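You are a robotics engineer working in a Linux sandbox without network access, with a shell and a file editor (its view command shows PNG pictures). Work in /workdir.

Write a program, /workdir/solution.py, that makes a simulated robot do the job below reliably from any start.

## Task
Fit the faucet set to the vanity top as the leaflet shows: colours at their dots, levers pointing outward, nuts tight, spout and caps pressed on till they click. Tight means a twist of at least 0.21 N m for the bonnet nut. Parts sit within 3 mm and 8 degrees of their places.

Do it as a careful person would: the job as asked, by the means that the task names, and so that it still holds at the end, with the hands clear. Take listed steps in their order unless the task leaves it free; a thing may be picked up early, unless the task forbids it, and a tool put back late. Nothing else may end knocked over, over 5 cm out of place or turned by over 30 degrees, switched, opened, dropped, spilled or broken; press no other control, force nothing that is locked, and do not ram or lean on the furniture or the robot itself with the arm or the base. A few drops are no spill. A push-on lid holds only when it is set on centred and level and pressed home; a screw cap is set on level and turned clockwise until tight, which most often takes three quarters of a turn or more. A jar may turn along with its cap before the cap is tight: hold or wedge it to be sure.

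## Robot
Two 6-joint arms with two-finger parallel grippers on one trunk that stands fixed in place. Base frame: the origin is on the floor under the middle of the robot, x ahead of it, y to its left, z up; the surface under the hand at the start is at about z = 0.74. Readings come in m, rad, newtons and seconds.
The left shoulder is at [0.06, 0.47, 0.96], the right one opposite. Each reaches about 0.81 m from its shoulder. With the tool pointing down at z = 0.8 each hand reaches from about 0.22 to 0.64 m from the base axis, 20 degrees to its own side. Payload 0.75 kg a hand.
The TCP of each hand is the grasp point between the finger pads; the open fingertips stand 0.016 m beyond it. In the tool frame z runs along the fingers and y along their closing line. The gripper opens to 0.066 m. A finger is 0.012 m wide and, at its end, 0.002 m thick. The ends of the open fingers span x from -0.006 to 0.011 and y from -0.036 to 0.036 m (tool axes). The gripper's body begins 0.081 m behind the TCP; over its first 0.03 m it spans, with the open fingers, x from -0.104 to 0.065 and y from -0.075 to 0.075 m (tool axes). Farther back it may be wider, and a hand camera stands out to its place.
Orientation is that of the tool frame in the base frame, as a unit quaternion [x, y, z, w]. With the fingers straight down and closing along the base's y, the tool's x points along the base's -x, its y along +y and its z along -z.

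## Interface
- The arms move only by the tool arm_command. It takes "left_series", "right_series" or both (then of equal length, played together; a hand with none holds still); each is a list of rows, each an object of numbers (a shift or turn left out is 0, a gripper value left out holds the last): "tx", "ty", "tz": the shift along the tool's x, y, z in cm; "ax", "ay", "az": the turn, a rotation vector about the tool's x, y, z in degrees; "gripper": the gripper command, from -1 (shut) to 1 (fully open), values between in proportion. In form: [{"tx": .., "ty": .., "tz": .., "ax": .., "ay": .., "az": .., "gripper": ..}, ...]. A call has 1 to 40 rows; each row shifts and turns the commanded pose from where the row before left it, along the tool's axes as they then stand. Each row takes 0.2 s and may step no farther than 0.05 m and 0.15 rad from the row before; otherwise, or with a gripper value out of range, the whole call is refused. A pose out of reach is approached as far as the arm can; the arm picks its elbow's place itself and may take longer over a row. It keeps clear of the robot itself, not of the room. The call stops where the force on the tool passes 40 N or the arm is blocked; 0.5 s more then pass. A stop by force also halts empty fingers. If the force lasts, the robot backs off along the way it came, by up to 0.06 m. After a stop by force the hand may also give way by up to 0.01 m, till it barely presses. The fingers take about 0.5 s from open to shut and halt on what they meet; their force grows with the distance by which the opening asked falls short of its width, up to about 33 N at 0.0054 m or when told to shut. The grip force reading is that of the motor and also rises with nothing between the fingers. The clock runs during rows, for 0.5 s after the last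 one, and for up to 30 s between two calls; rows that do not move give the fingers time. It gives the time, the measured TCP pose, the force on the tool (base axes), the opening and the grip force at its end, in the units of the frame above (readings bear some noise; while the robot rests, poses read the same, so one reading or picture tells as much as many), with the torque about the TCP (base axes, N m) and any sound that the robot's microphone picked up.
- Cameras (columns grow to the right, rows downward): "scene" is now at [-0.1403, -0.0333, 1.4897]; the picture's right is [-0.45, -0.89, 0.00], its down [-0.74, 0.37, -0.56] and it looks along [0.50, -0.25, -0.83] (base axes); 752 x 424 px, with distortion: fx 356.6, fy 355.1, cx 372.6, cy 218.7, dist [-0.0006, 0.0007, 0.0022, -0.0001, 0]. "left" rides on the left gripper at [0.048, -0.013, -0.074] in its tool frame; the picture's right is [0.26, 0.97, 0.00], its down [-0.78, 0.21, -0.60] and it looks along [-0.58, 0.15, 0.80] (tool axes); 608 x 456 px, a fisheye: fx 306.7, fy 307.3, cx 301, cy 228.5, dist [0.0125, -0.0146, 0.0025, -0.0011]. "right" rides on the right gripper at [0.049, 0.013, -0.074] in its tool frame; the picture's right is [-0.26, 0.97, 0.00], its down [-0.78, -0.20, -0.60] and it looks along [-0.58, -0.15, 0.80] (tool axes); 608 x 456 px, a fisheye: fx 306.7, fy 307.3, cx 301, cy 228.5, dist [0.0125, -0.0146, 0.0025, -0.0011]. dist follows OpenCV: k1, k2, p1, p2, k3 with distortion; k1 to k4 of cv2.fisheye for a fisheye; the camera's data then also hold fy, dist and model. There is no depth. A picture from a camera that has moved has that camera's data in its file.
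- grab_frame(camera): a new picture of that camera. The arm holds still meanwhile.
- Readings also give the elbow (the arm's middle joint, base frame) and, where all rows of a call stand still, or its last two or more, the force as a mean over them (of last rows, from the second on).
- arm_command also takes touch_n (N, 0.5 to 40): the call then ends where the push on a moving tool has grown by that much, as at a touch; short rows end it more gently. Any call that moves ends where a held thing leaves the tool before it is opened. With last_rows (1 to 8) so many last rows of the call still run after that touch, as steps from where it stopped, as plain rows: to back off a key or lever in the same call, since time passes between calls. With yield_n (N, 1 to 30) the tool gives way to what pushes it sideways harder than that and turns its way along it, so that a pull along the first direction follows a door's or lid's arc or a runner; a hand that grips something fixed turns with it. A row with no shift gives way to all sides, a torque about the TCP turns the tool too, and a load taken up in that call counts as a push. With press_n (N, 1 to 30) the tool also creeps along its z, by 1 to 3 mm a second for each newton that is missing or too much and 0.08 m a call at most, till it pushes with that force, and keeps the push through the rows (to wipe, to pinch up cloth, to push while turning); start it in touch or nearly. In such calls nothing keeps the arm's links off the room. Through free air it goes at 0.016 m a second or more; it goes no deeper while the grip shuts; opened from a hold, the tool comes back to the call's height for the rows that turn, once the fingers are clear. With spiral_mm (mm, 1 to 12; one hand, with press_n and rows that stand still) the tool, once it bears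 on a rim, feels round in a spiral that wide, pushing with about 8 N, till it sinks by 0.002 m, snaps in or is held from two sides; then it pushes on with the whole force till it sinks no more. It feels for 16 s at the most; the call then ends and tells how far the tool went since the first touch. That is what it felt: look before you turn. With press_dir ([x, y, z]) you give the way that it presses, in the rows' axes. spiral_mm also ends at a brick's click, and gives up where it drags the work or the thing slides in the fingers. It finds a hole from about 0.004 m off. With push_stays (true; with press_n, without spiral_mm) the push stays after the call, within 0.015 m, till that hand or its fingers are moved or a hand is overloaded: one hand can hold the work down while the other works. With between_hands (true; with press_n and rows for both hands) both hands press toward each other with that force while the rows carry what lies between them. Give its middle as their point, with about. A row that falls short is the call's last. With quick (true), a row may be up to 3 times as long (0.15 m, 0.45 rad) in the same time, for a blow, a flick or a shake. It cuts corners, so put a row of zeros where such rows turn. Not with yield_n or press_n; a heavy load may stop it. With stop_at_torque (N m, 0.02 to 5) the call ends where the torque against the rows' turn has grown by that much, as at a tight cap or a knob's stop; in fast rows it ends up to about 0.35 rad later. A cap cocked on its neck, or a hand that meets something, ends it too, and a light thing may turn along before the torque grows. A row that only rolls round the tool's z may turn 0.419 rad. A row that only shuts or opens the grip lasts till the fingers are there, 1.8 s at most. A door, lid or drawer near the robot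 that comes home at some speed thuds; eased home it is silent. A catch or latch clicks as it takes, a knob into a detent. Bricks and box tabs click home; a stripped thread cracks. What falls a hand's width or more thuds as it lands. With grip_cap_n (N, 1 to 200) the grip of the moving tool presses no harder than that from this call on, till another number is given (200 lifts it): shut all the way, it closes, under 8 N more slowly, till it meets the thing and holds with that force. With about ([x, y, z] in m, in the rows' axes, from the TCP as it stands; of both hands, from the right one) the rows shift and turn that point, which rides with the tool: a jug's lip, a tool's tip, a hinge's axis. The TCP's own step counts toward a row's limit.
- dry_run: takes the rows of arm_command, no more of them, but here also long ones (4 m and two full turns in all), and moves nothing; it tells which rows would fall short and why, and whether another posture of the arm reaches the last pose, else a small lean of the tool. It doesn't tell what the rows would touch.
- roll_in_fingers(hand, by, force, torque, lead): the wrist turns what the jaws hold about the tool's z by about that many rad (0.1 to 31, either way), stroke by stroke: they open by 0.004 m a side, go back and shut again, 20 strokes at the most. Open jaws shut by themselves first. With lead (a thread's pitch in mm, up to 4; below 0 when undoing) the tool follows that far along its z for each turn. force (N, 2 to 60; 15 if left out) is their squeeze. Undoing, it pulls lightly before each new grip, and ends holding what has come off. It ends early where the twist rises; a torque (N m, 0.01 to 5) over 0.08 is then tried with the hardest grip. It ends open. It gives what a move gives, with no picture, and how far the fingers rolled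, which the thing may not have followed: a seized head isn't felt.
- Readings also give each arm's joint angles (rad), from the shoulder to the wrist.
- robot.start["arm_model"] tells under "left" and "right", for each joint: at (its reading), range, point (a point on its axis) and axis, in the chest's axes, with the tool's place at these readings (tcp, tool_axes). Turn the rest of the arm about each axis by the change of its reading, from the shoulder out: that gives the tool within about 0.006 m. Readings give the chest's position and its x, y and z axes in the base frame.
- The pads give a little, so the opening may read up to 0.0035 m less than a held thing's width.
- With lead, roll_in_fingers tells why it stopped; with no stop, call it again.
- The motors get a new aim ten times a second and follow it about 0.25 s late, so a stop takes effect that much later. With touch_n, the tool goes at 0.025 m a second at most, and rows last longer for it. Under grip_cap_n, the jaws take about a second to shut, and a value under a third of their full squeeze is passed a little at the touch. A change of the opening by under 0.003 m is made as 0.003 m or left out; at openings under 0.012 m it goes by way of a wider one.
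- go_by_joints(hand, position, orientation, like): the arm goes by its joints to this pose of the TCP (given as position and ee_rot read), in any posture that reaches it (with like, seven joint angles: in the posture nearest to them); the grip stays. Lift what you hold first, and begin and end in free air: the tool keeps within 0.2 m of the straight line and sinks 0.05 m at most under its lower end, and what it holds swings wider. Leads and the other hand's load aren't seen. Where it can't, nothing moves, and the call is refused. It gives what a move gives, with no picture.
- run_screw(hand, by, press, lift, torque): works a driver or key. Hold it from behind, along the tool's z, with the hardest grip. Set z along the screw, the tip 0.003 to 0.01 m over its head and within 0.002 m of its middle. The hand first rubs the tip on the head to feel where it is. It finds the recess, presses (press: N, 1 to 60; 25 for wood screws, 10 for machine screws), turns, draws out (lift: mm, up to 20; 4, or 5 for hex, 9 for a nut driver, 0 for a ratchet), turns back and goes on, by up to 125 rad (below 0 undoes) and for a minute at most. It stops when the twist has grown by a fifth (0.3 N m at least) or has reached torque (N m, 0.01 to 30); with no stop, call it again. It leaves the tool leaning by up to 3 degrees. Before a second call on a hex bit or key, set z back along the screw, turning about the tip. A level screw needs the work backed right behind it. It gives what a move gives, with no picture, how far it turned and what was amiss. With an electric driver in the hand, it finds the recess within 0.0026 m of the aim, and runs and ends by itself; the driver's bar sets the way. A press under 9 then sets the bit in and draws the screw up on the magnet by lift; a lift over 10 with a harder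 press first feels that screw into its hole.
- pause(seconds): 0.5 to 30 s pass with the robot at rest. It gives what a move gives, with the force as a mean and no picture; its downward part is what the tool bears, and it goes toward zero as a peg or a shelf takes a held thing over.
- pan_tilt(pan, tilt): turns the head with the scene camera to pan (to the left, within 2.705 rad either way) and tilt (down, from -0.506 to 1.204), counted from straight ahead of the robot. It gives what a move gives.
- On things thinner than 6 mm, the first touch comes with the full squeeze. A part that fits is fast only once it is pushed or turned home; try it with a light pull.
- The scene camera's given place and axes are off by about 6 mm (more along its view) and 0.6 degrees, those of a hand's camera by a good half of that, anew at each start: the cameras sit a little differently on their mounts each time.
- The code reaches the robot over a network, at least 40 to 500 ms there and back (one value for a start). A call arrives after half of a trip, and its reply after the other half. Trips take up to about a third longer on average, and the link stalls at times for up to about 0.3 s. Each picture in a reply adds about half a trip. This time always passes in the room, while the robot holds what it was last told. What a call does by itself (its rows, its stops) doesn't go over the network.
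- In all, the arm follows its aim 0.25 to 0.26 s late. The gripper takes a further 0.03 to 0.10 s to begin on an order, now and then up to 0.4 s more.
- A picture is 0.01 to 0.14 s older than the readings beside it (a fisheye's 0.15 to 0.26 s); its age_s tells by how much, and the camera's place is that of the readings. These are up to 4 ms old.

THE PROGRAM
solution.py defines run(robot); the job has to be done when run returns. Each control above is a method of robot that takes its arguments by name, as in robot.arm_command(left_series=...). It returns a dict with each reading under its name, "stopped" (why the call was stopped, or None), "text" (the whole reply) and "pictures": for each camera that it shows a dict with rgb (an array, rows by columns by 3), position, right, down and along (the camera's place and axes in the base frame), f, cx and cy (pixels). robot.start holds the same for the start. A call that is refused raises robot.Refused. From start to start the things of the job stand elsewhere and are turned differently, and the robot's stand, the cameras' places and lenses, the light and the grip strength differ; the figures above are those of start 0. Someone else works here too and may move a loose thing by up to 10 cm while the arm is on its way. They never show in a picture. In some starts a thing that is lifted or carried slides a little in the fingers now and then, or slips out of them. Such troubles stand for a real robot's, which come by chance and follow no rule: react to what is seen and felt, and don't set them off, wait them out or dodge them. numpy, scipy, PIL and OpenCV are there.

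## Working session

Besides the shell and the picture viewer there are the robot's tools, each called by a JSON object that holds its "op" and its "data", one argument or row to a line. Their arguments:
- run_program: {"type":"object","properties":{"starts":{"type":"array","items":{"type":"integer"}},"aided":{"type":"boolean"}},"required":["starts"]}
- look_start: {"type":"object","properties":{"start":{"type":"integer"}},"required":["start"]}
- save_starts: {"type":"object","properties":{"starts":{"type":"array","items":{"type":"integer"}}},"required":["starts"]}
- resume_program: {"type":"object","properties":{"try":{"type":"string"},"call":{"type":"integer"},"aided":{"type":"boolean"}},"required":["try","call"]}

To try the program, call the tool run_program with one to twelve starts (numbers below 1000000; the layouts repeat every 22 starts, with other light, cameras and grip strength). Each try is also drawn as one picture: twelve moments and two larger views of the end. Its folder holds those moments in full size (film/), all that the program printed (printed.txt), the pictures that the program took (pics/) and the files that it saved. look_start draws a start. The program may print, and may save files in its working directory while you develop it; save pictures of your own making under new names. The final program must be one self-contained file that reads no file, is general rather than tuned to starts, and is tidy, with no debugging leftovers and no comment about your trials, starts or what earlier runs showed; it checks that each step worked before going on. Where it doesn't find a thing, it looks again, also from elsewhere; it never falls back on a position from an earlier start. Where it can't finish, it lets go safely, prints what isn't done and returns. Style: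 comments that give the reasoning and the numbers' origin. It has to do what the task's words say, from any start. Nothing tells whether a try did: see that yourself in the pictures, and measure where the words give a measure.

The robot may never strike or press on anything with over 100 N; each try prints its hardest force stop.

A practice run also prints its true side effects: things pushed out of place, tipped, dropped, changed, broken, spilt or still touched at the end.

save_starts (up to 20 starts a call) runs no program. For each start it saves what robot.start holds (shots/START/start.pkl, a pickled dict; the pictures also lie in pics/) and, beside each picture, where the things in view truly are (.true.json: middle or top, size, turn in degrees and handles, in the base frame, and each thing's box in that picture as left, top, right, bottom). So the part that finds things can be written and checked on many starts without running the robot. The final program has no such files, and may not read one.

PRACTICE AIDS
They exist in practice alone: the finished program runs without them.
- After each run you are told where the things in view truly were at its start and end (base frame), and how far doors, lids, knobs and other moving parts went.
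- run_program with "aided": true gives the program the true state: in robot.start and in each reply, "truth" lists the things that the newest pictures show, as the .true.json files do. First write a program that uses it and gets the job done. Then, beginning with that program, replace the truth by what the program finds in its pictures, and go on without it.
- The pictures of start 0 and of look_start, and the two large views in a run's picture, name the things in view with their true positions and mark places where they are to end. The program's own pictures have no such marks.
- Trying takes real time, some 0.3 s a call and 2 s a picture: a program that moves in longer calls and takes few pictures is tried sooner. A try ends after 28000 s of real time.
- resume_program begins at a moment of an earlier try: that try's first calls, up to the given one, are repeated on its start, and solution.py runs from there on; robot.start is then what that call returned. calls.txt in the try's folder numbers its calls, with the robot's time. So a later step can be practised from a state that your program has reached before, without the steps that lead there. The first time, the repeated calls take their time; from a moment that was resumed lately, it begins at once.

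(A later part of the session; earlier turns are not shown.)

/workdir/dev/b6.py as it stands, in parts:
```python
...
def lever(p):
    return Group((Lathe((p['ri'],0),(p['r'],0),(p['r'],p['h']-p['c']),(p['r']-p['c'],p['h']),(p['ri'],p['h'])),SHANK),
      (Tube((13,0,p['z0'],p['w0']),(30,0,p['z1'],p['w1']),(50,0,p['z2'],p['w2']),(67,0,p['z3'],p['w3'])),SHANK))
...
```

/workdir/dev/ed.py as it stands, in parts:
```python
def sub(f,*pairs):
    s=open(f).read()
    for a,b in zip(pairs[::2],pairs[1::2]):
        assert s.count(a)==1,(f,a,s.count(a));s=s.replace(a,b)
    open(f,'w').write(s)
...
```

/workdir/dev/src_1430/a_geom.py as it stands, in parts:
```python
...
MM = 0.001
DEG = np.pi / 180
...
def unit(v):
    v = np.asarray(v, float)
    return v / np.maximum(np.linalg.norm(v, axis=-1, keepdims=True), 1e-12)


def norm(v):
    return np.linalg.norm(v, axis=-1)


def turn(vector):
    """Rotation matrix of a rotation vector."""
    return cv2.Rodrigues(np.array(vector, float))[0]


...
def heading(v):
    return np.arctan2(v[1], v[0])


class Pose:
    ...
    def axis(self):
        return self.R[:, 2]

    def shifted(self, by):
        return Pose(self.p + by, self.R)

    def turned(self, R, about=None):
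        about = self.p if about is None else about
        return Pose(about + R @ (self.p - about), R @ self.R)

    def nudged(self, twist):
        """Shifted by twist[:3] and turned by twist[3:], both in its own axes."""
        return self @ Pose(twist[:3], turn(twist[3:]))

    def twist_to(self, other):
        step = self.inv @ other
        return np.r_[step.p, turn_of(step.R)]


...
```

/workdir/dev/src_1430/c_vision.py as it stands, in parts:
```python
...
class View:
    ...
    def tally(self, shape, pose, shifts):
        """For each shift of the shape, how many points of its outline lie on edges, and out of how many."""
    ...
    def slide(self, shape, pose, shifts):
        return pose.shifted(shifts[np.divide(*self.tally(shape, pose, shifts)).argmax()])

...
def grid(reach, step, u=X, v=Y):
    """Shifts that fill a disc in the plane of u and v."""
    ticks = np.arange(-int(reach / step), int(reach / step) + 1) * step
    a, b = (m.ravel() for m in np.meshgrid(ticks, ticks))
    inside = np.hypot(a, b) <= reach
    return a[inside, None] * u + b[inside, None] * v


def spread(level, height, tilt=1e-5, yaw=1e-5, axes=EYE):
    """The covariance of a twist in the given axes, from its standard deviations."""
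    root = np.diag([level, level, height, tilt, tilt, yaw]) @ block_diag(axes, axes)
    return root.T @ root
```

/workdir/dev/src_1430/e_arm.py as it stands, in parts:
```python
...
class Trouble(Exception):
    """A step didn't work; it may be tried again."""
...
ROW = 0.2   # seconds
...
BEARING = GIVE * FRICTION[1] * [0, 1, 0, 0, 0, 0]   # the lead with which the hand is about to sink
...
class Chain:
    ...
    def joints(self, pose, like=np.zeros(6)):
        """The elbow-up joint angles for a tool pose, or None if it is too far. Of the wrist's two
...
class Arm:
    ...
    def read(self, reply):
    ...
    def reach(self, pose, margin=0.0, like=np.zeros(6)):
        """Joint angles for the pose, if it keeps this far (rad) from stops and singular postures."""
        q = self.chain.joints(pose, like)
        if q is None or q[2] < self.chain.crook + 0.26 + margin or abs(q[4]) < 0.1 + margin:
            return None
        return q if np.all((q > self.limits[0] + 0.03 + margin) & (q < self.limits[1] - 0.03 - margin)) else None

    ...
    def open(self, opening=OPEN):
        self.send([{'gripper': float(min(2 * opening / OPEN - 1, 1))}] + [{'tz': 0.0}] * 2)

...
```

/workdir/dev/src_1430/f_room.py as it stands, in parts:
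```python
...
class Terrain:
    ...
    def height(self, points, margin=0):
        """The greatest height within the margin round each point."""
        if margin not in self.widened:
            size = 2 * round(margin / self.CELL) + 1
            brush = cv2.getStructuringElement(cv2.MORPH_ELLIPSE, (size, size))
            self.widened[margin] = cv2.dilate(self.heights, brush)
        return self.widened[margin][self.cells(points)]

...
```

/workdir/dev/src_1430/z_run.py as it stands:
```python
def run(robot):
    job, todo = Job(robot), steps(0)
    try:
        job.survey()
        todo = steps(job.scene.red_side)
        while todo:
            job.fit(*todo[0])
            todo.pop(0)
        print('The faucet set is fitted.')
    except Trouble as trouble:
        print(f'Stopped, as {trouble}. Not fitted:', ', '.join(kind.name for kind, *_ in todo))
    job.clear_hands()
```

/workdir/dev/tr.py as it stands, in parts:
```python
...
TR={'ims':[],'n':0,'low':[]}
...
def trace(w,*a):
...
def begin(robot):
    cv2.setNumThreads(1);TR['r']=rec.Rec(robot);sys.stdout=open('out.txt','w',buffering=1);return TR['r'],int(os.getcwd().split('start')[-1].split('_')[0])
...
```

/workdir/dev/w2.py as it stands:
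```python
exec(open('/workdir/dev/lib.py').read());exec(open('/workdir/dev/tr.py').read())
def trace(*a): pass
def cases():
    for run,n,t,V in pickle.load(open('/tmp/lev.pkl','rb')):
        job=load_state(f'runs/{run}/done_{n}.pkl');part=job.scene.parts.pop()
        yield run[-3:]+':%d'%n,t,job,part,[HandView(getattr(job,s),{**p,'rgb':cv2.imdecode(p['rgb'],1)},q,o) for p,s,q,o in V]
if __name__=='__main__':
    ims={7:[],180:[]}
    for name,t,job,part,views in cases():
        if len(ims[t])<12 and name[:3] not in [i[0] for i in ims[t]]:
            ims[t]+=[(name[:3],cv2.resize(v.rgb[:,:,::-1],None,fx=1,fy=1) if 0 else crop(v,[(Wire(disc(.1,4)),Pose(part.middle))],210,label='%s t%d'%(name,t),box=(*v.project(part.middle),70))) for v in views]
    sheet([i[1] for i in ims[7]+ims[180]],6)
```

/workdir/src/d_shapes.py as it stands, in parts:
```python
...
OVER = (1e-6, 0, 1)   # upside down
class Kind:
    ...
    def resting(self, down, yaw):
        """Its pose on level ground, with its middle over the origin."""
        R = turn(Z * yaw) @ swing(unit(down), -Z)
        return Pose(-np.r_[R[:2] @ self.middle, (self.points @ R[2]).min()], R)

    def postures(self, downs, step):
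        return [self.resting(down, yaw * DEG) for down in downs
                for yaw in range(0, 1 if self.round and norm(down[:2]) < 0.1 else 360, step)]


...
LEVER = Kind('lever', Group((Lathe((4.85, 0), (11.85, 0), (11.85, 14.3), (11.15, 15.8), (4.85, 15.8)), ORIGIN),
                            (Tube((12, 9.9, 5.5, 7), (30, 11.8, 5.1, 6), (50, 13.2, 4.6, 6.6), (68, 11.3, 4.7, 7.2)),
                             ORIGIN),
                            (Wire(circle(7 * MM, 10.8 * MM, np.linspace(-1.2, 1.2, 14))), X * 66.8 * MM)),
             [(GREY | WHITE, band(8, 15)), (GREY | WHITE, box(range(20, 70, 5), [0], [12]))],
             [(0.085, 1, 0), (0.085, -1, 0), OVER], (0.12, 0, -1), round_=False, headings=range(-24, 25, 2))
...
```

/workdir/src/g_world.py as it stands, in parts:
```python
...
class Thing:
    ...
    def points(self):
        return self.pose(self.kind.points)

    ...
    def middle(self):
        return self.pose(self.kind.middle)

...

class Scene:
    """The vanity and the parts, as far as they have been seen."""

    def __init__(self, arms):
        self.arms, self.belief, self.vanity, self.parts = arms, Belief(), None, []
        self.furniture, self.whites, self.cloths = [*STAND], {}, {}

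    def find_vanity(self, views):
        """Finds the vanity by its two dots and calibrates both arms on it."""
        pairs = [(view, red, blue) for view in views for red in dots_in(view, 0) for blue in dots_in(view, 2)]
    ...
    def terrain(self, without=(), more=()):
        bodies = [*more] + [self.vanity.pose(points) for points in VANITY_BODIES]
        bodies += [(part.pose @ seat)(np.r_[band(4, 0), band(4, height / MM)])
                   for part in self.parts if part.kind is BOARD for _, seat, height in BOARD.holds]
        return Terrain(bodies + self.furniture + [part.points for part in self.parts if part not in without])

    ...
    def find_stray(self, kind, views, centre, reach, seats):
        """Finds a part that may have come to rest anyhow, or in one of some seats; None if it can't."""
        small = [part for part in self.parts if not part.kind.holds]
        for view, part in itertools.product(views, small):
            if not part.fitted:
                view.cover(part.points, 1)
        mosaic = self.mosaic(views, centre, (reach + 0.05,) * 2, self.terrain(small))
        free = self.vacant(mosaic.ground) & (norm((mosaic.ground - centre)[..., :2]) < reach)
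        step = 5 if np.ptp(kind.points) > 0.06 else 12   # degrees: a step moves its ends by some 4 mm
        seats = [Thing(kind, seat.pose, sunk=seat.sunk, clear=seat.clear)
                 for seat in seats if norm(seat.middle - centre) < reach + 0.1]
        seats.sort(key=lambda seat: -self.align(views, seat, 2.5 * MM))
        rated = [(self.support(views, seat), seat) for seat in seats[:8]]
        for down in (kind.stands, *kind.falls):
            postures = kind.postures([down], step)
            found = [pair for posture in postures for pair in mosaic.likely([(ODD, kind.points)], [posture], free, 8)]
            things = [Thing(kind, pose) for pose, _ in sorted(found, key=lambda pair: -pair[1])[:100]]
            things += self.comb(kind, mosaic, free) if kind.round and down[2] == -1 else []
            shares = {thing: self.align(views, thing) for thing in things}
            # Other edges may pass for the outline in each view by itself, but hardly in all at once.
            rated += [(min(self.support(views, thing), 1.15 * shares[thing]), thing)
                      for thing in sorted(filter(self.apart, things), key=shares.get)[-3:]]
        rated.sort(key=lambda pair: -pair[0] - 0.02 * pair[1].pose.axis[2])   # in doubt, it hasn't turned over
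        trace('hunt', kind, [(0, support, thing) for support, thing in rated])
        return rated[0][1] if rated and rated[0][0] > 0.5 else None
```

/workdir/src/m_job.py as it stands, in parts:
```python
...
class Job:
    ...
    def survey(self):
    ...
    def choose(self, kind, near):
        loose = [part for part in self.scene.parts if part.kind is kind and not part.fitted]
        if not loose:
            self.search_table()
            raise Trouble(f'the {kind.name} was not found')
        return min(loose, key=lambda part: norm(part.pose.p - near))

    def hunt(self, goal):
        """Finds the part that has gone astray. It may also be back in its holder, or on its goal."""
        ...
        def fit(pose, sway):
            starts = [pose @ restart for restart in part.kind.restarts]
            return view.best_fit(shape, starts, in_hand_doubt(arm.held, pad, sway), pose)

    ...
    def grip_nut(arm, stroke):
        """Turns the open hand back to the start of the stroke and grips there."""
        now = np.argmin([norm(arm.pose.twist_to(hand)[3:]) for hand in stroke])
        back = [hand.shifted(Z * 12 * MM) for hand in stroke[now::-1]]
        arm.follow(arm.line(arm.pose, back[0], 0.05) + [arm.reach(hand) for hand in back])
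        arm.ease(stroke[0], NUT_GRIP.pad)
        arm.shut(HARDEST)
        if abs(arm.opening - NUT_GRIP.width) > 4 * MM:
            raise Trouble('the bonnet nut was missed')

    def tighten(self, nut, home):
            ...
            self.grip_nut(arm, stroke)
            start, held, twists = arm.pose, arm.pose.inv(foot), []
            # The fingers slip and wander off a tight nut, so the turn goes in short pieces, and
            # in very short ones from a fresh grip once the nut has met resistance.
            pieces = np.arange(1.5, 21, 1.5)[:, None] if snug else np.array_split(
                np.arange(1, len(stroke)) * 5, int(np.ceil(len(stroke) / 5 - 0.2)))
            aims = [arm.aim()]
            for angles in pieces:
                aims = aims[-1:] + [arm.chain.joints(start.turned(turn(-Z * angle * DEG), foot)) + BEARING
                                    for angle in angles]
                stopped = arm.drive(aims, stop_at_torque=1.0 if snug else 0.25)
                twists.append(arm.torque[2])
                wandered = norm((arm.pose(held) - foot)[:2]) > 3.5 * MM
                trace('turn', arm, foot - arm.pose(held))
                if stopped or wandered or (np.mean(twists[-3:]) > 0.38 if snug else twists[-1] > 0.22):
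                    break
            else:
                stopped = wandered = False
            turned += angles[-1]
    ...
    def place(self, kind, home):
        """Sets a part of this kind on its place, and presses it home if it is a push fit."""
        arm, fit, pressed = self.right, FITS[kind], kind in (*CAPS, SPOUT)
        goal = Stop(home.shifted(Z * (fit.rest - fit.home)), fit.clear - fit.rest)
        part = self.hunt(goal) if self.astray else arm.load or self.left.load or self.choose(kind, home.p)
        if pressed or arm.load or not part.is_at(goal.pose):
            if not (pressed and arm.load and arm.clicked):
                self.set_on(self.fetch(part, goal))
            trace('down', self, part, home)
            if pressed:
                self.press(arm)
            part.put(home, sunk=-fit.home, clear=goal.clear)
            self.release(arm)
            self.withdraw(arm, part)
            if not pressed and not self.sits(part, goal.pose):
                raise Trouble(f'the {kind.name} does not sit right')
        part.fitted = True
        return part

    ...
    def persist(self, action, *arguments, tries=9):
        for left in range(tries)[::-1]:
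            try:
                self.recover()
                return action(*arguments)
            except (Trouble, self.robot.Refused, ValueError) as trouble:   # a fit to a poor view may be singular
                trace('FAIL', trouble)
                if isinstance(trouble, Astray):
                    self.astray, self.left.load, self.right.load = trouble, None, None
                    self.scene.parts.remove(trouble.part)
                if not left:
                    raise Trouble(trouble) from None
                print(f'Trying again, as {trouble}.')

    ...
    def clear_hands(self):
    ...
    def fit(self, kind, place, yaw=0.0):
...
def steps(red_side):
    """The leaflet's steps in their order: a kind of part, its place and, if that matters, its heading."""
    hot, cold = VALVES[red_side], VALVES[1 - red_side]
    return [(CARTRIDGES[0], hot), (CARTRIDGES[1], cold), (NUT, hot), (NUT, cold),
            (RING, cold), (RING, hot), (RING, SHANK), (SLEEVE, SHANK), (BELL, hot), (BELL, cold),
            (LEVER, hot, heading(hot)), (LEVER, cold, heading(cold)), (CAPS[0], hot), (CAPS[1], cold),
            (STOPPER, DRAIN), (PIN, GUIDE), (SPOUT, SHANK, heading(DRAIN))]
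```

```bash
cd /workdir; cat > dev/w3.py <<'E'
__name__='x'
exec(open('/workdir/dev/w2.py').read())
import time
t0=time.time();out=[]
for name,t,job,part,views in cases():
    yaw=heading(part.pose.R[:,0]);ground=np.r_[part.middle[:2],job.scene.terrain([p for p in job.scene.parts if not p.kind.holds]).height(part.middle)]
    res=[]
    for down in (LEVER.stands,OVER):
        A=[];B=[]
        for d in np.arange(-5,5.1,1)*DEG:
            pose=LEVER.resting(down,yaw+d).shifted(ground)
            sh=grid(4*MM,0.5*MM)
            A.append(np.mean([np.divide(*v.tally(LEVER.shape,pose,sh)).max() for v in views]))
            B.append(np.mean([v.fit(LEVER.shape,v.slide(LEVER.shape,pose,sh),spread(2*MM,1*MM),reaches=(1.5,1.2)).score for v in views]))
        res.append((max(A),max(B),np.argmax(B)-5))
    out.append((t,name,res))
for t,name,res in sorted(out): print(t,name,'A %.2f %+.3f  B %.2f %+.3f  d %d %d'%(res[0][0],res[0][0]-res[1][0],res[0][1],res[0][1]-res[1][1],res[0][2],res[1][2]))
print(time.time()-t0)
E
ls /tmp/lev.pkl; python3 dev/w3.py
```

```text
/tmp/lev.pkl
7 155:131 A 0.72 +0.322  B 0.61 +0.301  d 0 -2
7 155:338 A 0.71 +0.323  B 0.55 +0.282  d 0 2
7 155:70 A 0.69 +0.292  B 0.53 +0.278  d 0 -2
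7 157:273 A 0.69 +0.316  B 0.61 +0.339  d 0 -2
7 158:110 A 0.73 +0.305  B 0.64 +0.301  d 0 0
7 158:77 A 0.71 +0.339  B 0.67 +0.384  d 0 -1
7 159:138 A 0.71 +0.296  B 0.52 +0.259  d 2 2
7 160:152 A 0.71 +0.327  B 0.61 +0.343  d 0 0
7 160:267 A 0.75 +0.294  B 0.65 +0.326  d 0 3
7 161:70 A 0.72 +0.285  B 0.65 +0.316  d 0 -2
7 162:161 A 0.71 +0.292  B 0.62 +0.301  d 0 0
7 162:224 A 0.71 +0.332  B 0.66 +0.338  d 0 2
7 162:257 A 0.70 +0.272  B 0.60 +0.285  d 1 -1
7 162:69 A 0.72 +0.348  B 0.67 +0.371  d 0 -1
7 163:68 A 0.73 +0.281  B 0.53 +0.243  d -1 -2
7 165:402 A 0.74 +0.318  B 0.60 +0.343  d 0 -3
7 165:436 A 0.76 +0.286  B 0.69 +0.353  d 0 0
7 165:469 A 0.73 +0.303  B 0.60 +0.323  d 0 -5
7 165:501 A 0.74 +0.308  B 0.63 +0.334  d 0 -4
7 165:569 A 0.74 +0.289  B 0.56 +0.305  d 3 3
7 165:76 A 0.72 +0.284  B 0.59 +0.287  d 0 -1
7 168:317 A 0.73 +0.310  B 0.55 +0.265  d 1 0
7 168:368 A 0.64 +0.326  B 0.51 +0.279  d 0 -2
180 155:270 A 0.64 +0.255  B 0.55 +0.273  d 5 5
180 155:304 A 0.66 +0.260  B 0.57 +0.268  d 0 -1
180 156:72 A 0.68 +0.254  B 0.60 +0.288  d -4 -5
180 159:171 A 0.67 +0.270  B 0.55 +0.269  d -1 -1
180 159:186 A 0.71 +0.268  B 0.58 +0.282  d -1 -1
180 159:524 A 0.46 +0.177  B 0.44 +0.231  d -1 -2
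180 159:70 A 0.66 +0.284  B 0.54 +0.269  d 1 -2
180 160:70 A 0.66 +0.243  B 0.55 +0.248  d 0 5
180 161:103 A 0.64 +0.252  B 0.55 +0.238  d 0 -4
180 161:188 A 0.72 +0.286  B 0.55 +0.268  d 0 -1
180 162:101 A 0.62 +0.245  B 0.52 +0.243  d 0 0
180 162:192 A 0.68 +0.294  B 0.59 +0.282  d 1 -1
180 162:289 A 0.60 +0.219  B 0.56 +0.274  d 4 5
180 163:101 A 0.71 +0.298  B 0.62 +0.308  d 0 3
180 165:108 A 0.66 +0.237  B 0.55 +0.241  d 0 0
180 165:146 A 0.71 +0.233  B 0.55 +0.244  d 0 1
180 165:300 A 0.70 +0.293  B 0.59 +0.307  d 4 4
85.53124570846558
```

```bash
cd /workdir; sed -i 's/pose=LEVER.resting(down,yaw+d)/pose=LEVER.resting(down,yaw+d+np.pi*(down is OVER))/' dev/w3.py; python3 dev/w3.py
```

```text
7 155:131 A 0.72 +0.066  B 0.61 +0.128  d 0 1
7 155:338 A 0.71 +0.068  B 0.55 +0.098  d 0 -1
7 155:70 A 0.69 +0.074  B 0.53 +0.075  d 0 3
7 157:273 A 0.69 +0.097  B 0.61 +0.207  d 0 0
7 158:110 A 0.73 +0.116  B 0.64 +0.165  d 0 -1
7 158:77 A 0.71 +0.123  B 0.67 +0.237  d 0 -2
7 159:138 A 0.71 +0.081  B 0.52 +0.048  d 2 -1
7 160:152 A 0.71 +0.093  B 0.61 +0.093  d 0 5
7 160:267 A 0.75 +0.074  B 0.65 +0.144  d 0 1
7 161:70 A 0.72 +0.026  B 0.65 +0.110  d 0 1
7 162:161 A 0.71 +0.067  B 0.62 +0.150  d 0 -2
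7 162:224 A 0.71 +0.087  B 0.66 +0.178  d 0 -1
7 162:257 A 0.70 +0.088  B 0.60 +0.149  d 1 -3
7 162:69 A 0.72 +0.117  B 0.67 +0.204  d 0 1
7 163:68 A 0.73 +0.070  B 0.53 +0.098  d -1 2
7 165:402 A 0.74 +0.070  B 0.60 +0.078  d 0 -3
7 165:436 A 0.76 +0.030  B 0.69 +0.159  d 0 1
7 165:469 A 0.73 +0.081  B 0.60 +0.149  d 0 4
7 165:501 A 0.74 +0.067  B 0.63 +0.128  d 0 2
7 165:569 A 0.74 +0.066  B 0.56 +0.083  d 3 0
7 165:76 A 0.72 +0.048  B 0.59 +0.117  d 0 4
7 168:317 A 0.73 +0.068  B 0.55 +0.088  d 1 -2
7 168:368 A 0.64 +0.119  B 0.51 +0.096  d 0 -5
180 155:270 A 0.64 -0.004  B 0.55 -0.025  d 5 4
180 155:304 A 0.66 -0.022  B 0.57 -0.011  d 0 0
180 156:72 A 0.68 -0.001  B 0.60 +0.011  d -4 -5
180 159:171 A 0.67 -0.011  B 0.55 -0.036  d -1 0
180 159:186 A 0.71 +0.006  B 0.58 +0.025  d -1 -1
180 159:524 A 0.46 +0.006  B 0.44 -0.009  d -1 -5
180 159:70 A 0.66 -0.007  B 0.54 -0.051  d 1 1
180 160:70 A 0.66 -0.031  B 0.55 -0.029  d 0 0
180 161:103 A 0.64 -0.028  B 0.55 -0.010  d 0 0
180 161:188 A 0.72 -0.010  B 0.55 -0.045  d 0 0
180 162:101 A 0.62 -0.063  B 0.52 -0.085  d 0 0
180 162:192 A 0.68 -0.029  B 0.59 -0.017  d 1 1
180 162:289 A 0.60 +0.045  B 0.56 +0.033  d 4 0
180 163:101 A 0.71 -0.008  B 0.62 +0.005  d 0 1
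180 165:108 A 0.66 -0.032  B 0.55 -0.025  d 0 0
180 165:146 A 0.71 -0.015  B 0.55 -0.027  d 0 1
180 165:300 A 0.70 -0.001  B 0.59 -0.006  d 4 3
88.7255802154541
```

```bash
cd /workdir; grep -n "side_up\|GivenUp" src/*; cat src/e_arm.py; cat dev/ed.py
```

```text
# ---------------------------------------------------------------- arms

class Trouble(Exception):
    """A step didn't work; it may be tried again."""


class Astray(Trouble):
    """A part has to be looked for, round the place where it last was."""

    def __init__(self, part, place, why):
        super().__init__(f'the {part.kind.name} {why}')
        self.part, self.place = part, place


ROW = 0.2   # seconds
# The joints act as springs with friction. How far each gives (rad per N m), and the torque at
# which it starts to move backward and forward, are measured in free air.
GIVE = np.array([0.008, 0.0064, 0.0052, 0.012, 0.012, 0.03])
FRICTION = np.array([[-0.3, -1.9, -1.35, -0.08, -0.3, -0.04], [0.3, 1.15, 1.35, 0.08, 0.3, 0.04]])
BEARING = GIVE * FRICTION[1] * [0, 1, 0, 0, 0, 0]   # the lead with which the hand is about to sink
PITCHING = np.array([0, 1, 1, 0, 1, 0], bool)   # the joints whose torque stands out from the noise
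# How far the true arm may differ from its model: six joint zeros, two link lengths, and the
# twists of its foot and of its hand.
ARM_DOUBT = block_diag(np.diag(np.repeat([0.7, 2.2], 3) * DEG) ** 2, np.eye(2) * (2 * MM) ** 2,
                       spread(6 * MM, 2 * MM, 0.3 * DEG), spread(1 * MM, 1.5 * MM, 0.3 * DEG))
# Silhouette edges of a finger and corners of its blade and root, in mm in the tool frame with y
# counted from its gripping face; triangulated from the hand cameras at several openings.
FINGER_EDGES = (((-0.5, 0.0, 17.5), (-22.8, 6.1, -44.5), 24), ((9.0, 0.3, 16.1), (3.6, 0.1, 15.8), 6),
                ((8.7, 2.7, 15.9), (16.4, 18.4, -22.0), 24))
FINGER_BLADE = np.array([(11, 0, 16), (1.5, 0, 16), (10, 2.5, 16), (22, 5.5, -38), (20, 24.5, -37),
                         (-25, 6.6, -51), (-25, 25, -51)]) * MM
FINGER_ROOT = np.array([(x, y, z) for y in (6.5, 25) for x, z in
                        ((22, -39), (27, -43), (28, -49), (21, -59), (20, -81), (-20, -81), (-25, -53))]) * MM


def fingers(points, opening):
    return [(points + Y * opening / 2) * [1, side, 1] for side in (1, -1)]


def about_y(angle):
    c, s = np.cos(angle), np.sin(angle)
    return np.array([[c, 0, s], [0, 1, 0], [-s, 0, c]])


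def about_z(angle):
    c, s = np.cos(angle), np.sin(angle)
    return np.array([[c, -s, 0], [s, c, 0], [0, 0, 1]])


class Chain:
    """Kinematics of a turning foot, shoulder, elbow and three-axis wrist, with their errors."""

    def __init__(self, shoulder, lengths, crook, errors):
        self.zeros = errors[:6]
        self.upper, self.fore = lengths[:2] + errors[6:8]
        self.crook = crook
        self.foot = Pose(shoulder).nudged(errors[8:14])
        self.hand = Pose(Z * lengths[2]).nudged(errors[14:20])
        self.from_foot, self.from_hand = self.foot.inv, self.hand.inv

    def pose(self, joints):
        q = joints + self.zeros
        plane = about_z(q[0])
        forearm = plane @ about_y(q[1] + q[2])
        wrist = plane @ about_y(q[1] + self.crook)[:, 2] * self.upper + forearm[:, 2] * self.fore
        return self.foot @ Pose(wrist, forearm @ about_z(q[3]) @ about_y(q[4]) @ about_z(q[5])) @ self.hand

    def joints(self, pose, like=np.zeros(6)):
        """The elbow-up joint angles for a tool pose, or None if it is too far. Of the wrist's two
        ways to bend, it takes the one that is more like the given posture."""
        wrist = self.from_foot @ pose @ self.from_hand
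        far = norm(wrist.p)
        if not 0.12 < far < self.upper + self.fore:
            return None
        slope = np.arccos(wrist.p[2] / far)
        upper = slope - np.arccos((far ** 2 + self.upper ** 2 - self.fore ** 2) / (2 * far * self.upper))
        fore = slope + np.arccos((far ** 2 + self.fore ** 2 - self.upper ** 2) / (2 * far * self.fore))
        R = (about_z(heading(wrist.p)) @ about_y(fore)).T @ wrist.R
        way = 1 if np.cos(heading(R[:, 2]) - like[3]) > 0 else -1
        return np.array([heading(wrist.p), upper - self.crook, fore - upper + self.crook, heading(way * R[:, 2]),
                         way * np.arccos(np.clip(R[2, 2], -1, 1)), heading(way * R[2] * [-1, 1, 0])]) - self.zeros

    def jacobian(self, joints, point=(0, 0, 0)):
        """Shift of a point of the tool and turn of the tool, per turn of each joint."""
        here = self.pose(joints)
        moved = [self.pose(joints + step) for step in np.eye(6) * 1e-5]
        return np.transpose([np.r_[m(point) - here(point), turn_of(m.R @ here.R.T)] for m in moved]) / 1e-5


def camera_of(picture):
    axes = Rotation.from_matrix(np.c_[picture['right'], picture['down'], picture['along']])
    return Pose(picture['position'], axes.as_matrix())


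class Arm:
    """One arm with its hand and camera. Poses are true ones, as far as calibration knows them."""

    def __init__(self, robot, side):
        self.robot, self.side = robot, side
        model = robot.start['arm_model'][side]
        self.signs = np.ones(6) if side == 'right' else np.array([-1, 1, 1, -1, 1, -1])
        self.limits = np.delete(model['range'], 2, 0).T
        shoulder, elbow, wrist = np.array(model['point'])[[1, 3, 5]]
        self.shoulder = shoulder + robot.start['chest position']
        outward = about_z(self.signs[0] * model['at'][0])[:, 0]
        crook = np.arctan2((elbow - shoulder) @ outward, (elbow - shoulder)[2]) - model['at'][1]
        self.build = self.shoulder, norm([elbow - shoulder, wrist - elbow, model['tcp'] - wrist]), crook
        self.errors = np.zeros(len(ARM_DOUBT))
        self.nominal = self.chain = Chain(*self.build, self.errors)
        self.drift = np.zeros(6)   # the way each joint was last driven, or 0 if that isn't known
        self.load = self.held = self.grip = None   # the part in hand, its pose there, and the grip on it
        self.clicked = False
        self.read(robot.start)
        self.mount = self.read_mount = self.pose.inv @ camera_of(robot.start['pictures'][side])

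    def read(self, reply):
        self.reply = reply
        reading = {key[len(self.side) + 1:]: value for key, value in reply.items() if key.startswith(self.side)}
        # The joints and the turn read to about 0.6 mrad, the position to 0.08 mm: all are merged.
        q = np.delete(reading['joint angles'], 2) * self.signs
        pose, weights = self.nominal.pose(q), np.repeat([0.6 / 0.08, 1], 3)
        off = np.r_[reading['position'] - pose.p, turn_of(Rotation.from_quat(reading['ee_rot']).as_matrix() @ pose.R.T)]
        slopes = self.nominal.jacobian(q) * weights[:, None]
        self.q = q + np.linalg.solve(slopes.T @ slopes + np.eye(6), slopes.T @ (off * weights))
        self.force = np.array(reading.get('mean force', reading['force']))
        self.torque, self.opening = np.array(reading['ft_torque']), reading['gripper_width']
        self.clicked |= bool(re.search('heard:.*(snap|click)', reply['text']))

    @property
    def pose(self):
        return self.chain.pose(self.q)

    def bearing(self, point):
        return heading(np.asarray(point) - self.shoulder)

    def reach(self, pose, margin=0.0, like=np.zeros(6)):
        """Joint angles for the pose, if it keeps this far (rad) from stops and singular postures."""
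        q = self.chain.joints(pose, like)
        if q is None or q[2] < self.chain.crook + 0.26 + margin or abs(q[4]) < 0.1 + margin:
            return None
        return q if np.all((q > self.limits[0] + 0.03 + margin) & (q < self.limits[1] - 0.03 - margin)) else None

    def effort(self):
        """What each motor exerts beyond gravity. The force reading is reckoned from just that."""
        axes = self.nominal.jacobian(self.q, self.nominal.from_hand.p)
        felt = -np.r_[self.force @ axes[:3, :3], self.torque @ axes[3:, 3:]]
        return np.where(PITCHING, felt, 0.7 * self.drift * FRICTION[1])

    def aim(self):
        """Where the motors aim. Against an obstacle they stiffen to over twice their free rate."""
        effort = self.effort()
        free = np.clip(effort, *1.7 * FRICTION)
        return self.q + GIVE * (free + 0.4 * (effort - free))

    def push(self):
        """How hard the shoulder bears down at the hand, beyond its own friction."""
        return (self.effort()[1] - FRICTION[1, 1]) / norm((self.pose.p - self.shoulder)[:2])

    def free_push(self):
        """The push as it reads while the hand sinks freely. It reads less as long as the shoulder rests."""
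        return np.clip(self.push(), 0.5, 2)

    def send(self, rows, **options):
        for first in range(0, len(rows), 40):
            series = {self.side + '_series': rows[first:first + 40]}
            self.read(self.robot.arm_command(**series, **options))
            if self.load and (self.opening < self.grip.width / 2 or 'left the tool' in self.reply['text']):
                raise Astray(self.load, self.pose.p, 'slipped out of the fingers')
            if self.reply['stopped']:
                break
        return self.reply['stopped']

    def drive(self, aims, rest=2, **options):
        """Takes the motors' aim through these joint angles; the first is where it stands now."""
        poses = [self.nominal.pose(aim) for aim in aims]
        rows = []
        for a, b in zip(poses, poses[1:]):
            twist = a.twist_to(b)
            count = int(max(norm(twist[:3]) / 0.048, norm(twist[3:]) / 0.145)) + 1
            for i in range(count):
                step = np.r_[twist[:3] @ turn(twist[3:] * i / count) * 100, twist[3:] / DEG] / count
                rows.append(dict(zip(('tx', 'ty', 'tz', 'ax', 'ay', 'az'), step.tolist())))
        stopped = self.send(rows + [{'tz': 0.0}] * rest, **options)
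        if stopped and not options:
            raise Trouble(f'the {self.side} hand was stopped: {stopped}')
        return stopped

    def follow(self, path, steady=False, **options):
        """Takes the joints along a path, each aim leading by what that joint's friction needs.
        In a steady move, a joint that goes on as before is taken to have its lead already."""
        effort, last, aims = np.clip(self.effort(), *1.7 * FRICTION), self.q, [self.aim()]
        kept = (aims[0] - last - GIVE * effort) * steady
        for q in path:
            way = np.sign(q - last) * (np.abs(q - last) > 0.0007)
            starts = (way != 0) & ((way != self.drift) | (not steady))
            effort = np.where(starts, np.where(way > 0, FRICTION[1], FRICTION[0]) * (0.7 if steady else 1), effort)
            last, self.drift = np.where(way, q, last), np.where(way, way, self.drift)
            aims.append(last + GIVE * effort + kept)
        return self.drive(aims, **options)

    def line(self, start, goal, speed):
        """Joint angles, a row apart, along a straight line."""
        twist = start.twist_to(goal)
        count = int(max(norm(twist[:3]) / (ROW * speed), norm(twist[3:]) / 0.1)) + 1
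        path = [self.reach(start.nudged(twist * (i + 1) / count), like=self.q) for i in range(count)]
        if any(q is None for q in path):
            raise Trouble(f'the {self.side} hand cannot reach')
        return path

    def sweep(self, start, end, speed=0.17):
        """Joint angles, a row apart, with all joints turning evenly."""
        places = [self.chain.pose(q).p for q in np.linspace(start, end, 5)]
        count = int(max(norm(np.diff(places, axis=0)).sum() / (ROW * speed), norm((end - start)[3:]) / 0.125)) + 2
        return list(np.linspace(start, end, count)[1:])

    def move(self, goal, speed=0.08, **options):
        return self.follow(self.line(self.pose, goal, speed), **options)

    def veer(self, aside, point):
        """The turn of the joints that shifts a point of the tool aside. That is left to the
        wrist, which has far less friction than shoulder and elbow."""
        slopes = self.chain.jacobian(self.q, point)[:2] * [0, 0, 0, 1, 1, 0]
        return np.linalg.solve(slopes.T @ slopes + 0.003 * np.eye(6), slopes.T @ aside[:2])

    def inch(self, step, aside, point):
        path = self.line(self.pose, self.pose.shifted(step), 0.015)
        self.follow(path + self.veer(aside, point), steady=True)

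    def bear(self, more, aside, point):
        """Adds so many newtons to a plumb push at a point of the tool. Aiming lower instead
        would tip the hand, as the wrist would go on while the shoulder is held up."""
        aim, levers = self.aim(), self.chain.jacobian(self.q, point)[2]
        self.drive([aim, aim - 0.6 * GIVE * levers * more + self.veer(aside, point)], rest=1)

    def ease(self, goal, point, slant=Z, tries=2):
        """Comes down to the goal from above, so that the friction stays the same, and steers a
        point of the tool onto its place. The slant is the way back up, per unit of height."""
        def lack():
            off = goal(point) - self.pose(point)
            return off - (slant - Z) * off[2]

        for above in (12 * MM, 9 * MM):
            off = lack()
            if norm(off[:2]) > 2.5 * MM or off[2] < -above - 6 * MM or norm(self.pose.twist_to(goal)[3:]) > 1.2 * DEG:
                self.move(goal.shifted(slant * above))
        for _ in range(8):
            off = lack()
            trace('ease', self, off)
            if off[2] > -1 * MM or self.push() > 7:
                break
            self.inch(slant * max(off[2], -4 * MM), 0.7 * off, point)
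        if off[2] > 2.2 * MM and tries > 1:   # a joint has broken loose with a jerk
            self.move(goal.shifted(slant * 14 * MM))
            self.ease(goal, point, slant, tries - 1)

    def relax(self):
        """Takes the strain out of the joints, so that the hand won't jump when it grips or lets go."""
        self.drive([self.aim(), self.q + BEARING / 2])

    def open(self, opening=OPEN):
        self.send([{'gripper': float(min(2 * opening / OPEN - 1, 1))}] + [{'tz': 0.0}] * 2)

    def shut(self, force):
        if force < 7:   # fingers that graze the table would stall under so light a cap
            self.send([{'gripper': float(2 * self.grip.width / OPEN - 1)}, {'tz': 0.0}], grip_cap_n=12)
        self.send([{'gripper': -1.0}] + [{'tz': 0.0}] * 3, grip_cap_n=float(force))
        if self.opening > self.grip.width:   # a light grip closes slowly
            self.send([{'tz': 0.0}] * 6)

    def nudge(self, change):
        self.errors = self.errors + change
        self.chain = Chain(*self.build, self.errors)

    def snap(self):
        picture = self.robot.grab_frame(camera=self.side)['pictures'][self.side]
        return picture, self.nominal.joints(camera_of(picture) @ self.read_mount.inv, self.q), self.opening

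    def find_mount(self, snaps):
        """Finds how the camera sits from where the fingers show. In the mean of several pictures
        they alone stay sharp."""
        picture, _, opening = snaps[0]
        mean = np.sqrt(np.mean([snap[0]['rgb'].astype(np.float32) ** 2 for snap in snaps], 0))
        view = View({**picture, 'rgb': mean}, self.mount)
        view.grain = 100
        edges = Wire(*[line(*ends, count) for a, b, count in FINGER_EDGES
                       for ends in fingers(np.array([a, b]) * MM, opening)])
        match = view.fit(edges, Pose(), spread(3 * MM, 3 * MM, 0.2 * DEG, 0.2 * DEG),
                         reaches=(20, 14, 10, 6, 4, 2, 1.5, 1.2))
        if match.score < 0.6:
            raise Trouble(f'the {self.side} camera does not show the fingers')
        self.mount = match.pose.inv @ self.mount

    def look(self):
        return HandView(self, *self.snap())


class HandView(View):
    """A picture with the fingers masked, whose pose keeps up with the arm's calibration."""

    def __init__(self, arm, picture, q, opening):
        super().__init__(picture)
        self.arm, self.q, self.opening = arm, q, opening
        self.chain = self.colours = None
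        for corners in fingers(FINGER_BLADE, opening) + fingers(FINGER_ROOT, opening):
            self.cover(self.hand(corners))

    @property
    def hand(self):
        return self.arm.chain.pose(self.q)

    @property
    def pose(self):
        if self.chain is not self.arm.chain:
            self.chain, self.camera = self.arm.chain, self.hand @ self.arm.mount
        return self.camera
def sub(f,*pairs):
    s=open(f).read()
    for a,b in zip(pairs[::2],pairs[1::2]):
        assert s.count(a)==1,(f,a,s.count(a));s=s.replace(a,b)
    open(f,'w').write(s)
def between(f,a,b,new):
    """replaces from the start of a up to (not including) b"""
    s=open(f).read();assert s.count(a)==1,(f,a,s.count(a));i=s.index(a);j=len(s) if b is None else s.index(b,i+1)
    open(f,'w').write(s[:i]+new+s[j:])
```

```bash
cd /workdir; cp -r src dev/src_1930; cat > /tmp/e1.py <<'E'
exec(open('dev/ed.py').read())
sub('src/e_arm.py','''        self.part, self.place = part, place
''','''        self.part, self.place = part, place


class GivenUp(Exception):
    """A step has failed too often to be tried again."""
''',
'''    def line(self, start, goal, speed):
        """Joint angles, a row apart, along a straight line."""
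        twist = start.twist_to(goal)
        count = int(max(norm(twist[:3]) / (ROW * speed), norm(twist[3:]) / 0.1)) + 1
        path = [self.reach(start.nudged(twist * (i + 1) / count), like=self.q) for i in range(count)]
        if any(q is None for q in path):
            raise Trouble(f'the {self.side} hand cannot reach')
        return path
''','''    def path(self, poses, **how):
        """Joint angles for the poses, all of which have to be in reach."""
        path = [self.reach(pose, **how) for pose in poses]
        if any(q is None for q in path):
            raise Trouble(f'the {self.side} hand cannot reach')
        return path

    def line(self, start, goal, speed):
        """Joint angles, a row apart, along a straight line."""
        twist = start.twist_to(goal)
        count = int(max(norm(twist[:3]) / (ROW * speed), norm(twist[3:]) / 0.1)) + 1
        return self.path([start.nudged(twist * (i + 1) / count) for i in range(count)], like=self.q)
''')
sub('src/m_job.py','[arm.reach(hand) for hand in back])','arm.path(back))',
'''                aims = aims[-1:] + [arm.chain.joints(start.turned(turn(-Z * angle * DEG), foot)) + BEARING
                                    for angle in angles]
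''','''                path = arm.path([start.turned(turn(-Z * angle * DEG), foot) for angle in angles], margin=-0.25)
                aims = aims[-1:] + [q + BEARING for q in path]
''',
'''        part = self.hunt(goal) if self.astray else arm.load or self.left.load or self.choose(kind, home.p)
''','''        if self.astray:
            part = self.persist(self.hunt, goal, tries=2)
        else:
            part = arm.load or self.left.load or self.choose(kind, home.p)
''',
'raise Trouble(trouble) from None','raise GivenUp(trouble) from None')
sub('src/z_run.py','except Trouble as trouble','except GivenUp as trouble')
sub('src/g_world.py','''class Scene:
''','''def side_up(views, lever):
    """The pose of a lever that lies flat. Upside down it looks much the same, but its handle sits 4 mm
    lower on its hub. That shows only in fits that may not tilt."""
    def merit(pose):
        """The shape is measured from above, and its fits to the underside score some 0.04 less."""
        starts = [view.slide(LEVER.shape, pose, grid(4 * MM, 0.5 * MM)) for view in views]
        return np.mean([view.fit(LEVER.shape, start, spread(2 * MM, MM), reaches=(1.5, 1.2)).score
                        for view, start in zip(views, starts)]) - 0.02 * pose.axis[2]

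    ground = np.r_[lever.middle[:2], lever.points[:, 2].min()]
    return max((pose.shifted(ground) for pose in LEVER.postures([LEVER.stands, OVER], 1)
                if unit(pose.R[:2, 0]) @ unit(lever.pose.R[:2, 0]) > np.cos(6.5 * DEG)), key=merit)


class Scene:
''',
'''        return rated[0][1] if rated and rated[0][0] > 0.5 else None
''','''        if not rated or rated[0][0] < 0.5:
            return None
        found = rated[0][1]
        if kind is LEVER and found not in seats and abs(found.pose.axis[2]) > 0.7:
            found.pose = side_up(views, found)
        return found
''')
E
python3 /tmp/e1.py && python3 dev/build.py && python3 dev/unused.py
cat > dev/w4.py <<'E'
__name__='x'
exec(open('/workdir/dev/w2.py').read())
bad=0;n=0
for name,t,job,part,views in cases():
    n+=1
    if n%2: continue
    f=job.scene.find_stray(LEVER,views,part.middle,0.04,[])
    ok=f is not None and (f.pose.axis[2]>0.7 if t==7 else f.pose.axis[2]<-0.7)
    if not ok: bad+=1;print(name,t,f and f.pose.axis[2])
print('bad',bad,'of',n//2)
E
time python3 dev/w4.py; cat dev/full.py; cat dev/lib.py | head -60
```

```text
2197 lines, longest 120
2186 run
59 __call__
62 __matmul__
outline {'eye', 'spacing'}
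outline {'spacing'}
Still running in the background as job /tmp/bash_jobs.1000/9d66691e7fa6 (pid 14332).
```

```bash
cd /workdir; cat /tmp/bash_jobs.1000/9d66691e7fa6/stdout /tmp/bash_jobs.1000/9d66691e7fa6/stderr; ps aux --sort=-%cpu | head -5
```

```text
2197 lines, longest 120
2186 run
59 __call__
62 __matmul__
outline {'eye', 'spacing'}
outline {'spacing'}
USER       PID %CPU %MEM    VSZ   RSS TTY      STAT START   TIME COMMAND
root      5074  1.1  0.0      0     0 ?        I    04:38  10:16 [kdamond.0]
root         1  0.7  0.3  68136 15204 ?        S<Ll 01:19   8:44 /process_api --firecracker-init --addr 0.0.0.0:2024 --max-ws-buffer-size 32768 --block-local-connections --log-vsock-port 5002 --control-vsock-port 5001 --listen-vsock-port 2024 --tcp-readiness-only --auth-required
```

```bash
cd /workdir; cat dev/full.py; echo ----; head -50 dev/lib.py; sleep 100; cat /tmp/bash_jobs.1000/9d66691e7fa6/stdout | head -20
```

```text
exec(open('/workdir/dev/lib.py').read());exec(open('/workdir/dev/tr.py').read())
def done(job,part,end):
    print(TR['r'].n,'  done',part.kind.name,'|',truth_near(end.p,.03))
    save_state(job,'done_%d.pkl'%TR['r'].n)
def sits(job,part,off,skew): print(TR['r'].n,'  sits',f1(off*1000),f1(skew/DEG))
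HOOK.update(down=lambda *a:0,done=done,sits=sits)
def work(job,todo):
    bad=[]
    for step in todo:
        if any(norm(step[1]-b)<.001 for b in bad): continue
        try: job.fit(*step)
        except Trouble as e:
            trace('GIVEUP',e);bad.append(step[1]);job.astray=None
            for a in job.arms:
                if a.load: job.scene.parts.remove(a.load);a.load=None
                if a.pose.p[2]<1.02: a.relax();a.open(a.opening+.02);a.follow(ascent(a,a.q,1.03));a.open();a.look()
            if len(bad)>1: break
def run(robot):
    robot,st=begin(robot)
    try:
        job=Job(robot);job.survey();TR['go']=1;print(len(job.scene.parts),'parts',job.scene.vanity.pose.p);save_state(job,'done_%d.pkl'%robot.n)
        work(job,steps(job.scene.red_side))
        job.clear_hands()
    except Exception: trace('fail');traceback.print_exc(limit=-3,file=sys.stdout)
----
import glob,sys,pickle,os
sys.path.insert(0,'/workdir/dev')
for _f in sorted(glob.glob('/workdir/src/[a-z]_*.py')): exec(compile(open(_f).read(),_f,'exec'))
np.set_printoptions(precision=2,suppress=True,linewidth=200)
def crop(view,items,size=300,rgb=None,pad=1.25,label='',box=None):
    """items: (shape,pose)"""
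    O=[view.outline(s,p)[1] for s,p in items];A=np.concatenate(O)
    A=np.clip(A,0,[608,456]);c=(A.min(0)+A.max(0))/2;h=max((A.max(0)-A.min(0)).max()*pad/2,15)
    if box: c=np.array(box[:2],float);h=box[2]
    k=size/2/h
    M=np.array([[-k,0,size/2+k*c[0]],[0,-k,size/2+k*c[1]]])
    im=cv2.warpAffine((view.rgb if rgb is None else rgb).astype(np.uint8)[:,:,::-1],M,(size,size),flags=cv2.INTER_CUBIC)
    for j,o in enumerate(O):
        for p,s in zip(o,view.shows(o)):
            q=M@[p[0],p[1],1];cv2.circle(im,(int(q[0]*8),int(q[1]*8)),6,[(0,255,0),(255,0,255),(0,255,255)][j%3] if s else (0,0,255),-1,cv2.LINE_AA,3)
    cv2.putText(im,label,(2,12),0,.4,(0,0,0),3);cv2.putText(im,label,(2,12),0,.4,(255,255,255))
    return im
def sheet(ims,cols=5,name='m1'):
    ims=list(ims)
    while len(ims)%cols: ims.append(ims[0]*0)
    cv2.imwrite(f'/workdir/pics/{name}.png',np.vstack([np.hstack(ims[i:i+cols]) for i in range(0,len(ims),cols)]))
def picpose(p): return Pose(p['position'],Rotation.from_matrix(np.c_[p['right'],p['down'],p['along']]).as_matrix())
from scipy.spatial import cKDTree
def measure(v,pix,nor,reach):
    steps=np.arange(-np.ceil(2*reach),np.ceil(2*reach)+.1,.25)
    a,c=v.contrast(pix[:,None]+steps[:,None]*nor[:,None],nor[:,None])
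    lo,mid,hi=a[:,:-8],a[:,4:-4],a[:,8:];pk=(mid>=a[:,3:-5])&(mid>a[:,5:-3]);off=steps[4:-4]+np.clip((hi-lo)/np.maximum(4*mid-2*lo-2*hi,1e-6),-.5,.5)
    st=pk*v.edgeness(c[:,4:-4]);b=np.arange(len(pix)),(st*np.sqrt(mid)*np.exp(-.5*(off/reach)**2)).argmax(1)
    return off[b],st[b]/(1+(2*off[b]/reach)**2)
def multifit(make,par,obs,sig=1.5,reaches=(3,3,2,2,1.5,1.2,1.2),free=None,fixed=(),quiet=False):
    """make(par)->shape ; obs: list of [view,pose]; free: per-view pose spread"""
    names=[k for k in par if k not in fixed];p0=dict(par);par=dict(par);pri=[o[1] for o in obs]
    for reach in reaches:
        base=make(par);pert=[make({**par,k:par[k]+.1}) for k in names];H=np.eye(len(names))/sig**2;g=np.array([p0[k]-par[k] for k in names])/sig**2;keep=[];rs=[]
        for o,pr in zip(obs,pri):
            v,pose=o;pt,pix,nor=v.outline(base,pose,2);s=v.shows(pix)
            if s.sum()<15: continue
            pt,pix,nor=pt[s],pix[s],nor[s];off,w=measure(v,pix,nor,reach);J=[]
            for sh in pert:
                p2,x2,n2=v.outline(sh,pose,2);d,i=cKDTree(p2).query(pt);c=(n2[i]*nor).sum(1)
                j=((x2[i]-pix)*unit(nor+n2[i]*np.sign(c)[:,None])).sum(1)/.1;lim=1.5*.307/norm(pose(pt)-v.pose.p)
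                J.append(j*(np.abs(c)>.9)*(np.abs(j)<lim))
            J=np.array(J).T;rs.append(off[w>.3])
            if free is not None:
                K=np.transpose([((v.project(pose.nudged(st)(pt))-pix)*nor).sum(1) for st in np.eye(6)*1e-5])/1e-5;S=np.diag(free**-2.)
                A=np.linalg.inv(K.T@(K*w[:,None])+S);Bm=K.T@(J*w[:,None]);b=K.T@(w*off)+S@pose.twist_to(pr);H-=Bm.T@A@Bm;g-=Bm.T@A@b;keep.append((o,A,Bm,b))
            H+=J.T@(J*w[:,None]);g+=J.T@(w*off)
        d=np.linalg.solve(H,g)
        for k,x in zip(names,d): par[k]+=x
        for o,A,Bm,b in keep: o[1]=o[1].nudged(A@(b-Bm@d))
2197 lines, longest 120
2186 run
59 __call__
62 __matmul__
outline {'eye', 'spacing'}
outline {'spacing'}
```

```bash
cd /workdir; sed -i 's/except Trouble as e:/except GivenUp as e:/' dev/full.py
cat > dev/giveup.py <<'E'
exec(open('/workdir/dev/lib.py').read());exec(open('/workdir/dev/tr.py').read())
def bad(self,carry): raise Trouble('the test says so')
def run(robot):
    robot,st=begin(robot)
    try:
        job=Job(robot);job.survey();TR['go']=1
        Job.set_on=bad;Job.persist.__kwdefaults__['tries']=2
        S=steps(job.scene.red_side)
        for i in (0,8,10,15,16):
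            try: job.fit(*S[i])
            except GivenUp as e: print(robot.n,'GAVEUP',S[i][0].name,e)
            job.astray=None
            job.clear_hands();print(robot.n,'CLEARED',[(a.load,round(a.opening,3),a.pose.p) for a in job.arms])
    except Exception: trace('fail');traceback.print_exc(limit=-3,file=sys.stdout)
E
sleep 45; cat /tmp/bash_jobs.1000/9d66691e7fa6/stdout | head -12
```

```text
2197 lines, longest 120
2186 run
59 __call__
62 __matmul__
outline {'eye', 'spacing'}
outline {'spacing'}
```

```bash
cd /workdir; J=/tmp/bash_jobs.1000/9d66691e7fa6; cat $J/rc; head -14 $J/stdout | cut -c1-160; cat $J/stderr; ps aux --sort=-%cpu | head -3 | cut -c1-200; ls -la dev/giveup.py solution.py
```

```text
0
2197 lines, longest 120
2186 run
59 __call__
62 __matmul__
outline {'eye', 'spacing'}
outline {'spacing'}
bad 0 of 20
exec(open('/workdir/dev/lib.py').read());exec(open('/workdir/dev/tr.py').read())
def done(job,part,end):
    print(TR['r'].n,'  done',part.kind.name,'|',truth_near(end.p,.03))
    save_state(job,'done_%d.pkl'%TR['r'].n)
def sits(job,part,off,skew): print(TR['r'].n,'  sits',f1(off*1000),f1(skew/DEG))
HOOK.update(down=lambda *a:0,done=done,sits=sits)
def work(job,todo):

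real	15m33.670s
user	15m30.685s
sys	0m0.642s
USER       PID %CPU %MEM    VSZ   RSS TTY      STAT START   TIME COMMAND
root      5074  1.1  0.0      0     0 ?        I    04:38  10:19 [kdamond.0]
root         1  0.7  0.3  67620 14916 ?        S<Ll 01:19   8:46 /process_api --firecracker-init --addr 0.0.0.0:2024 --max-ws-buffer-size 32768 --block-local-connections --log-vsock-port 5002 --contro
-rw-r--r-- 1 agent agent    690 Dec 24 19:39 dev/giveup.py
-rw-r--r-- 1 agent agent 114283 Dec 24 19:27 solution.py
```

```bash
cd /workdir; cp solution.py dev/built_1927.py; cp dev/giveup.py solution.py
```

```text
(no output)
```

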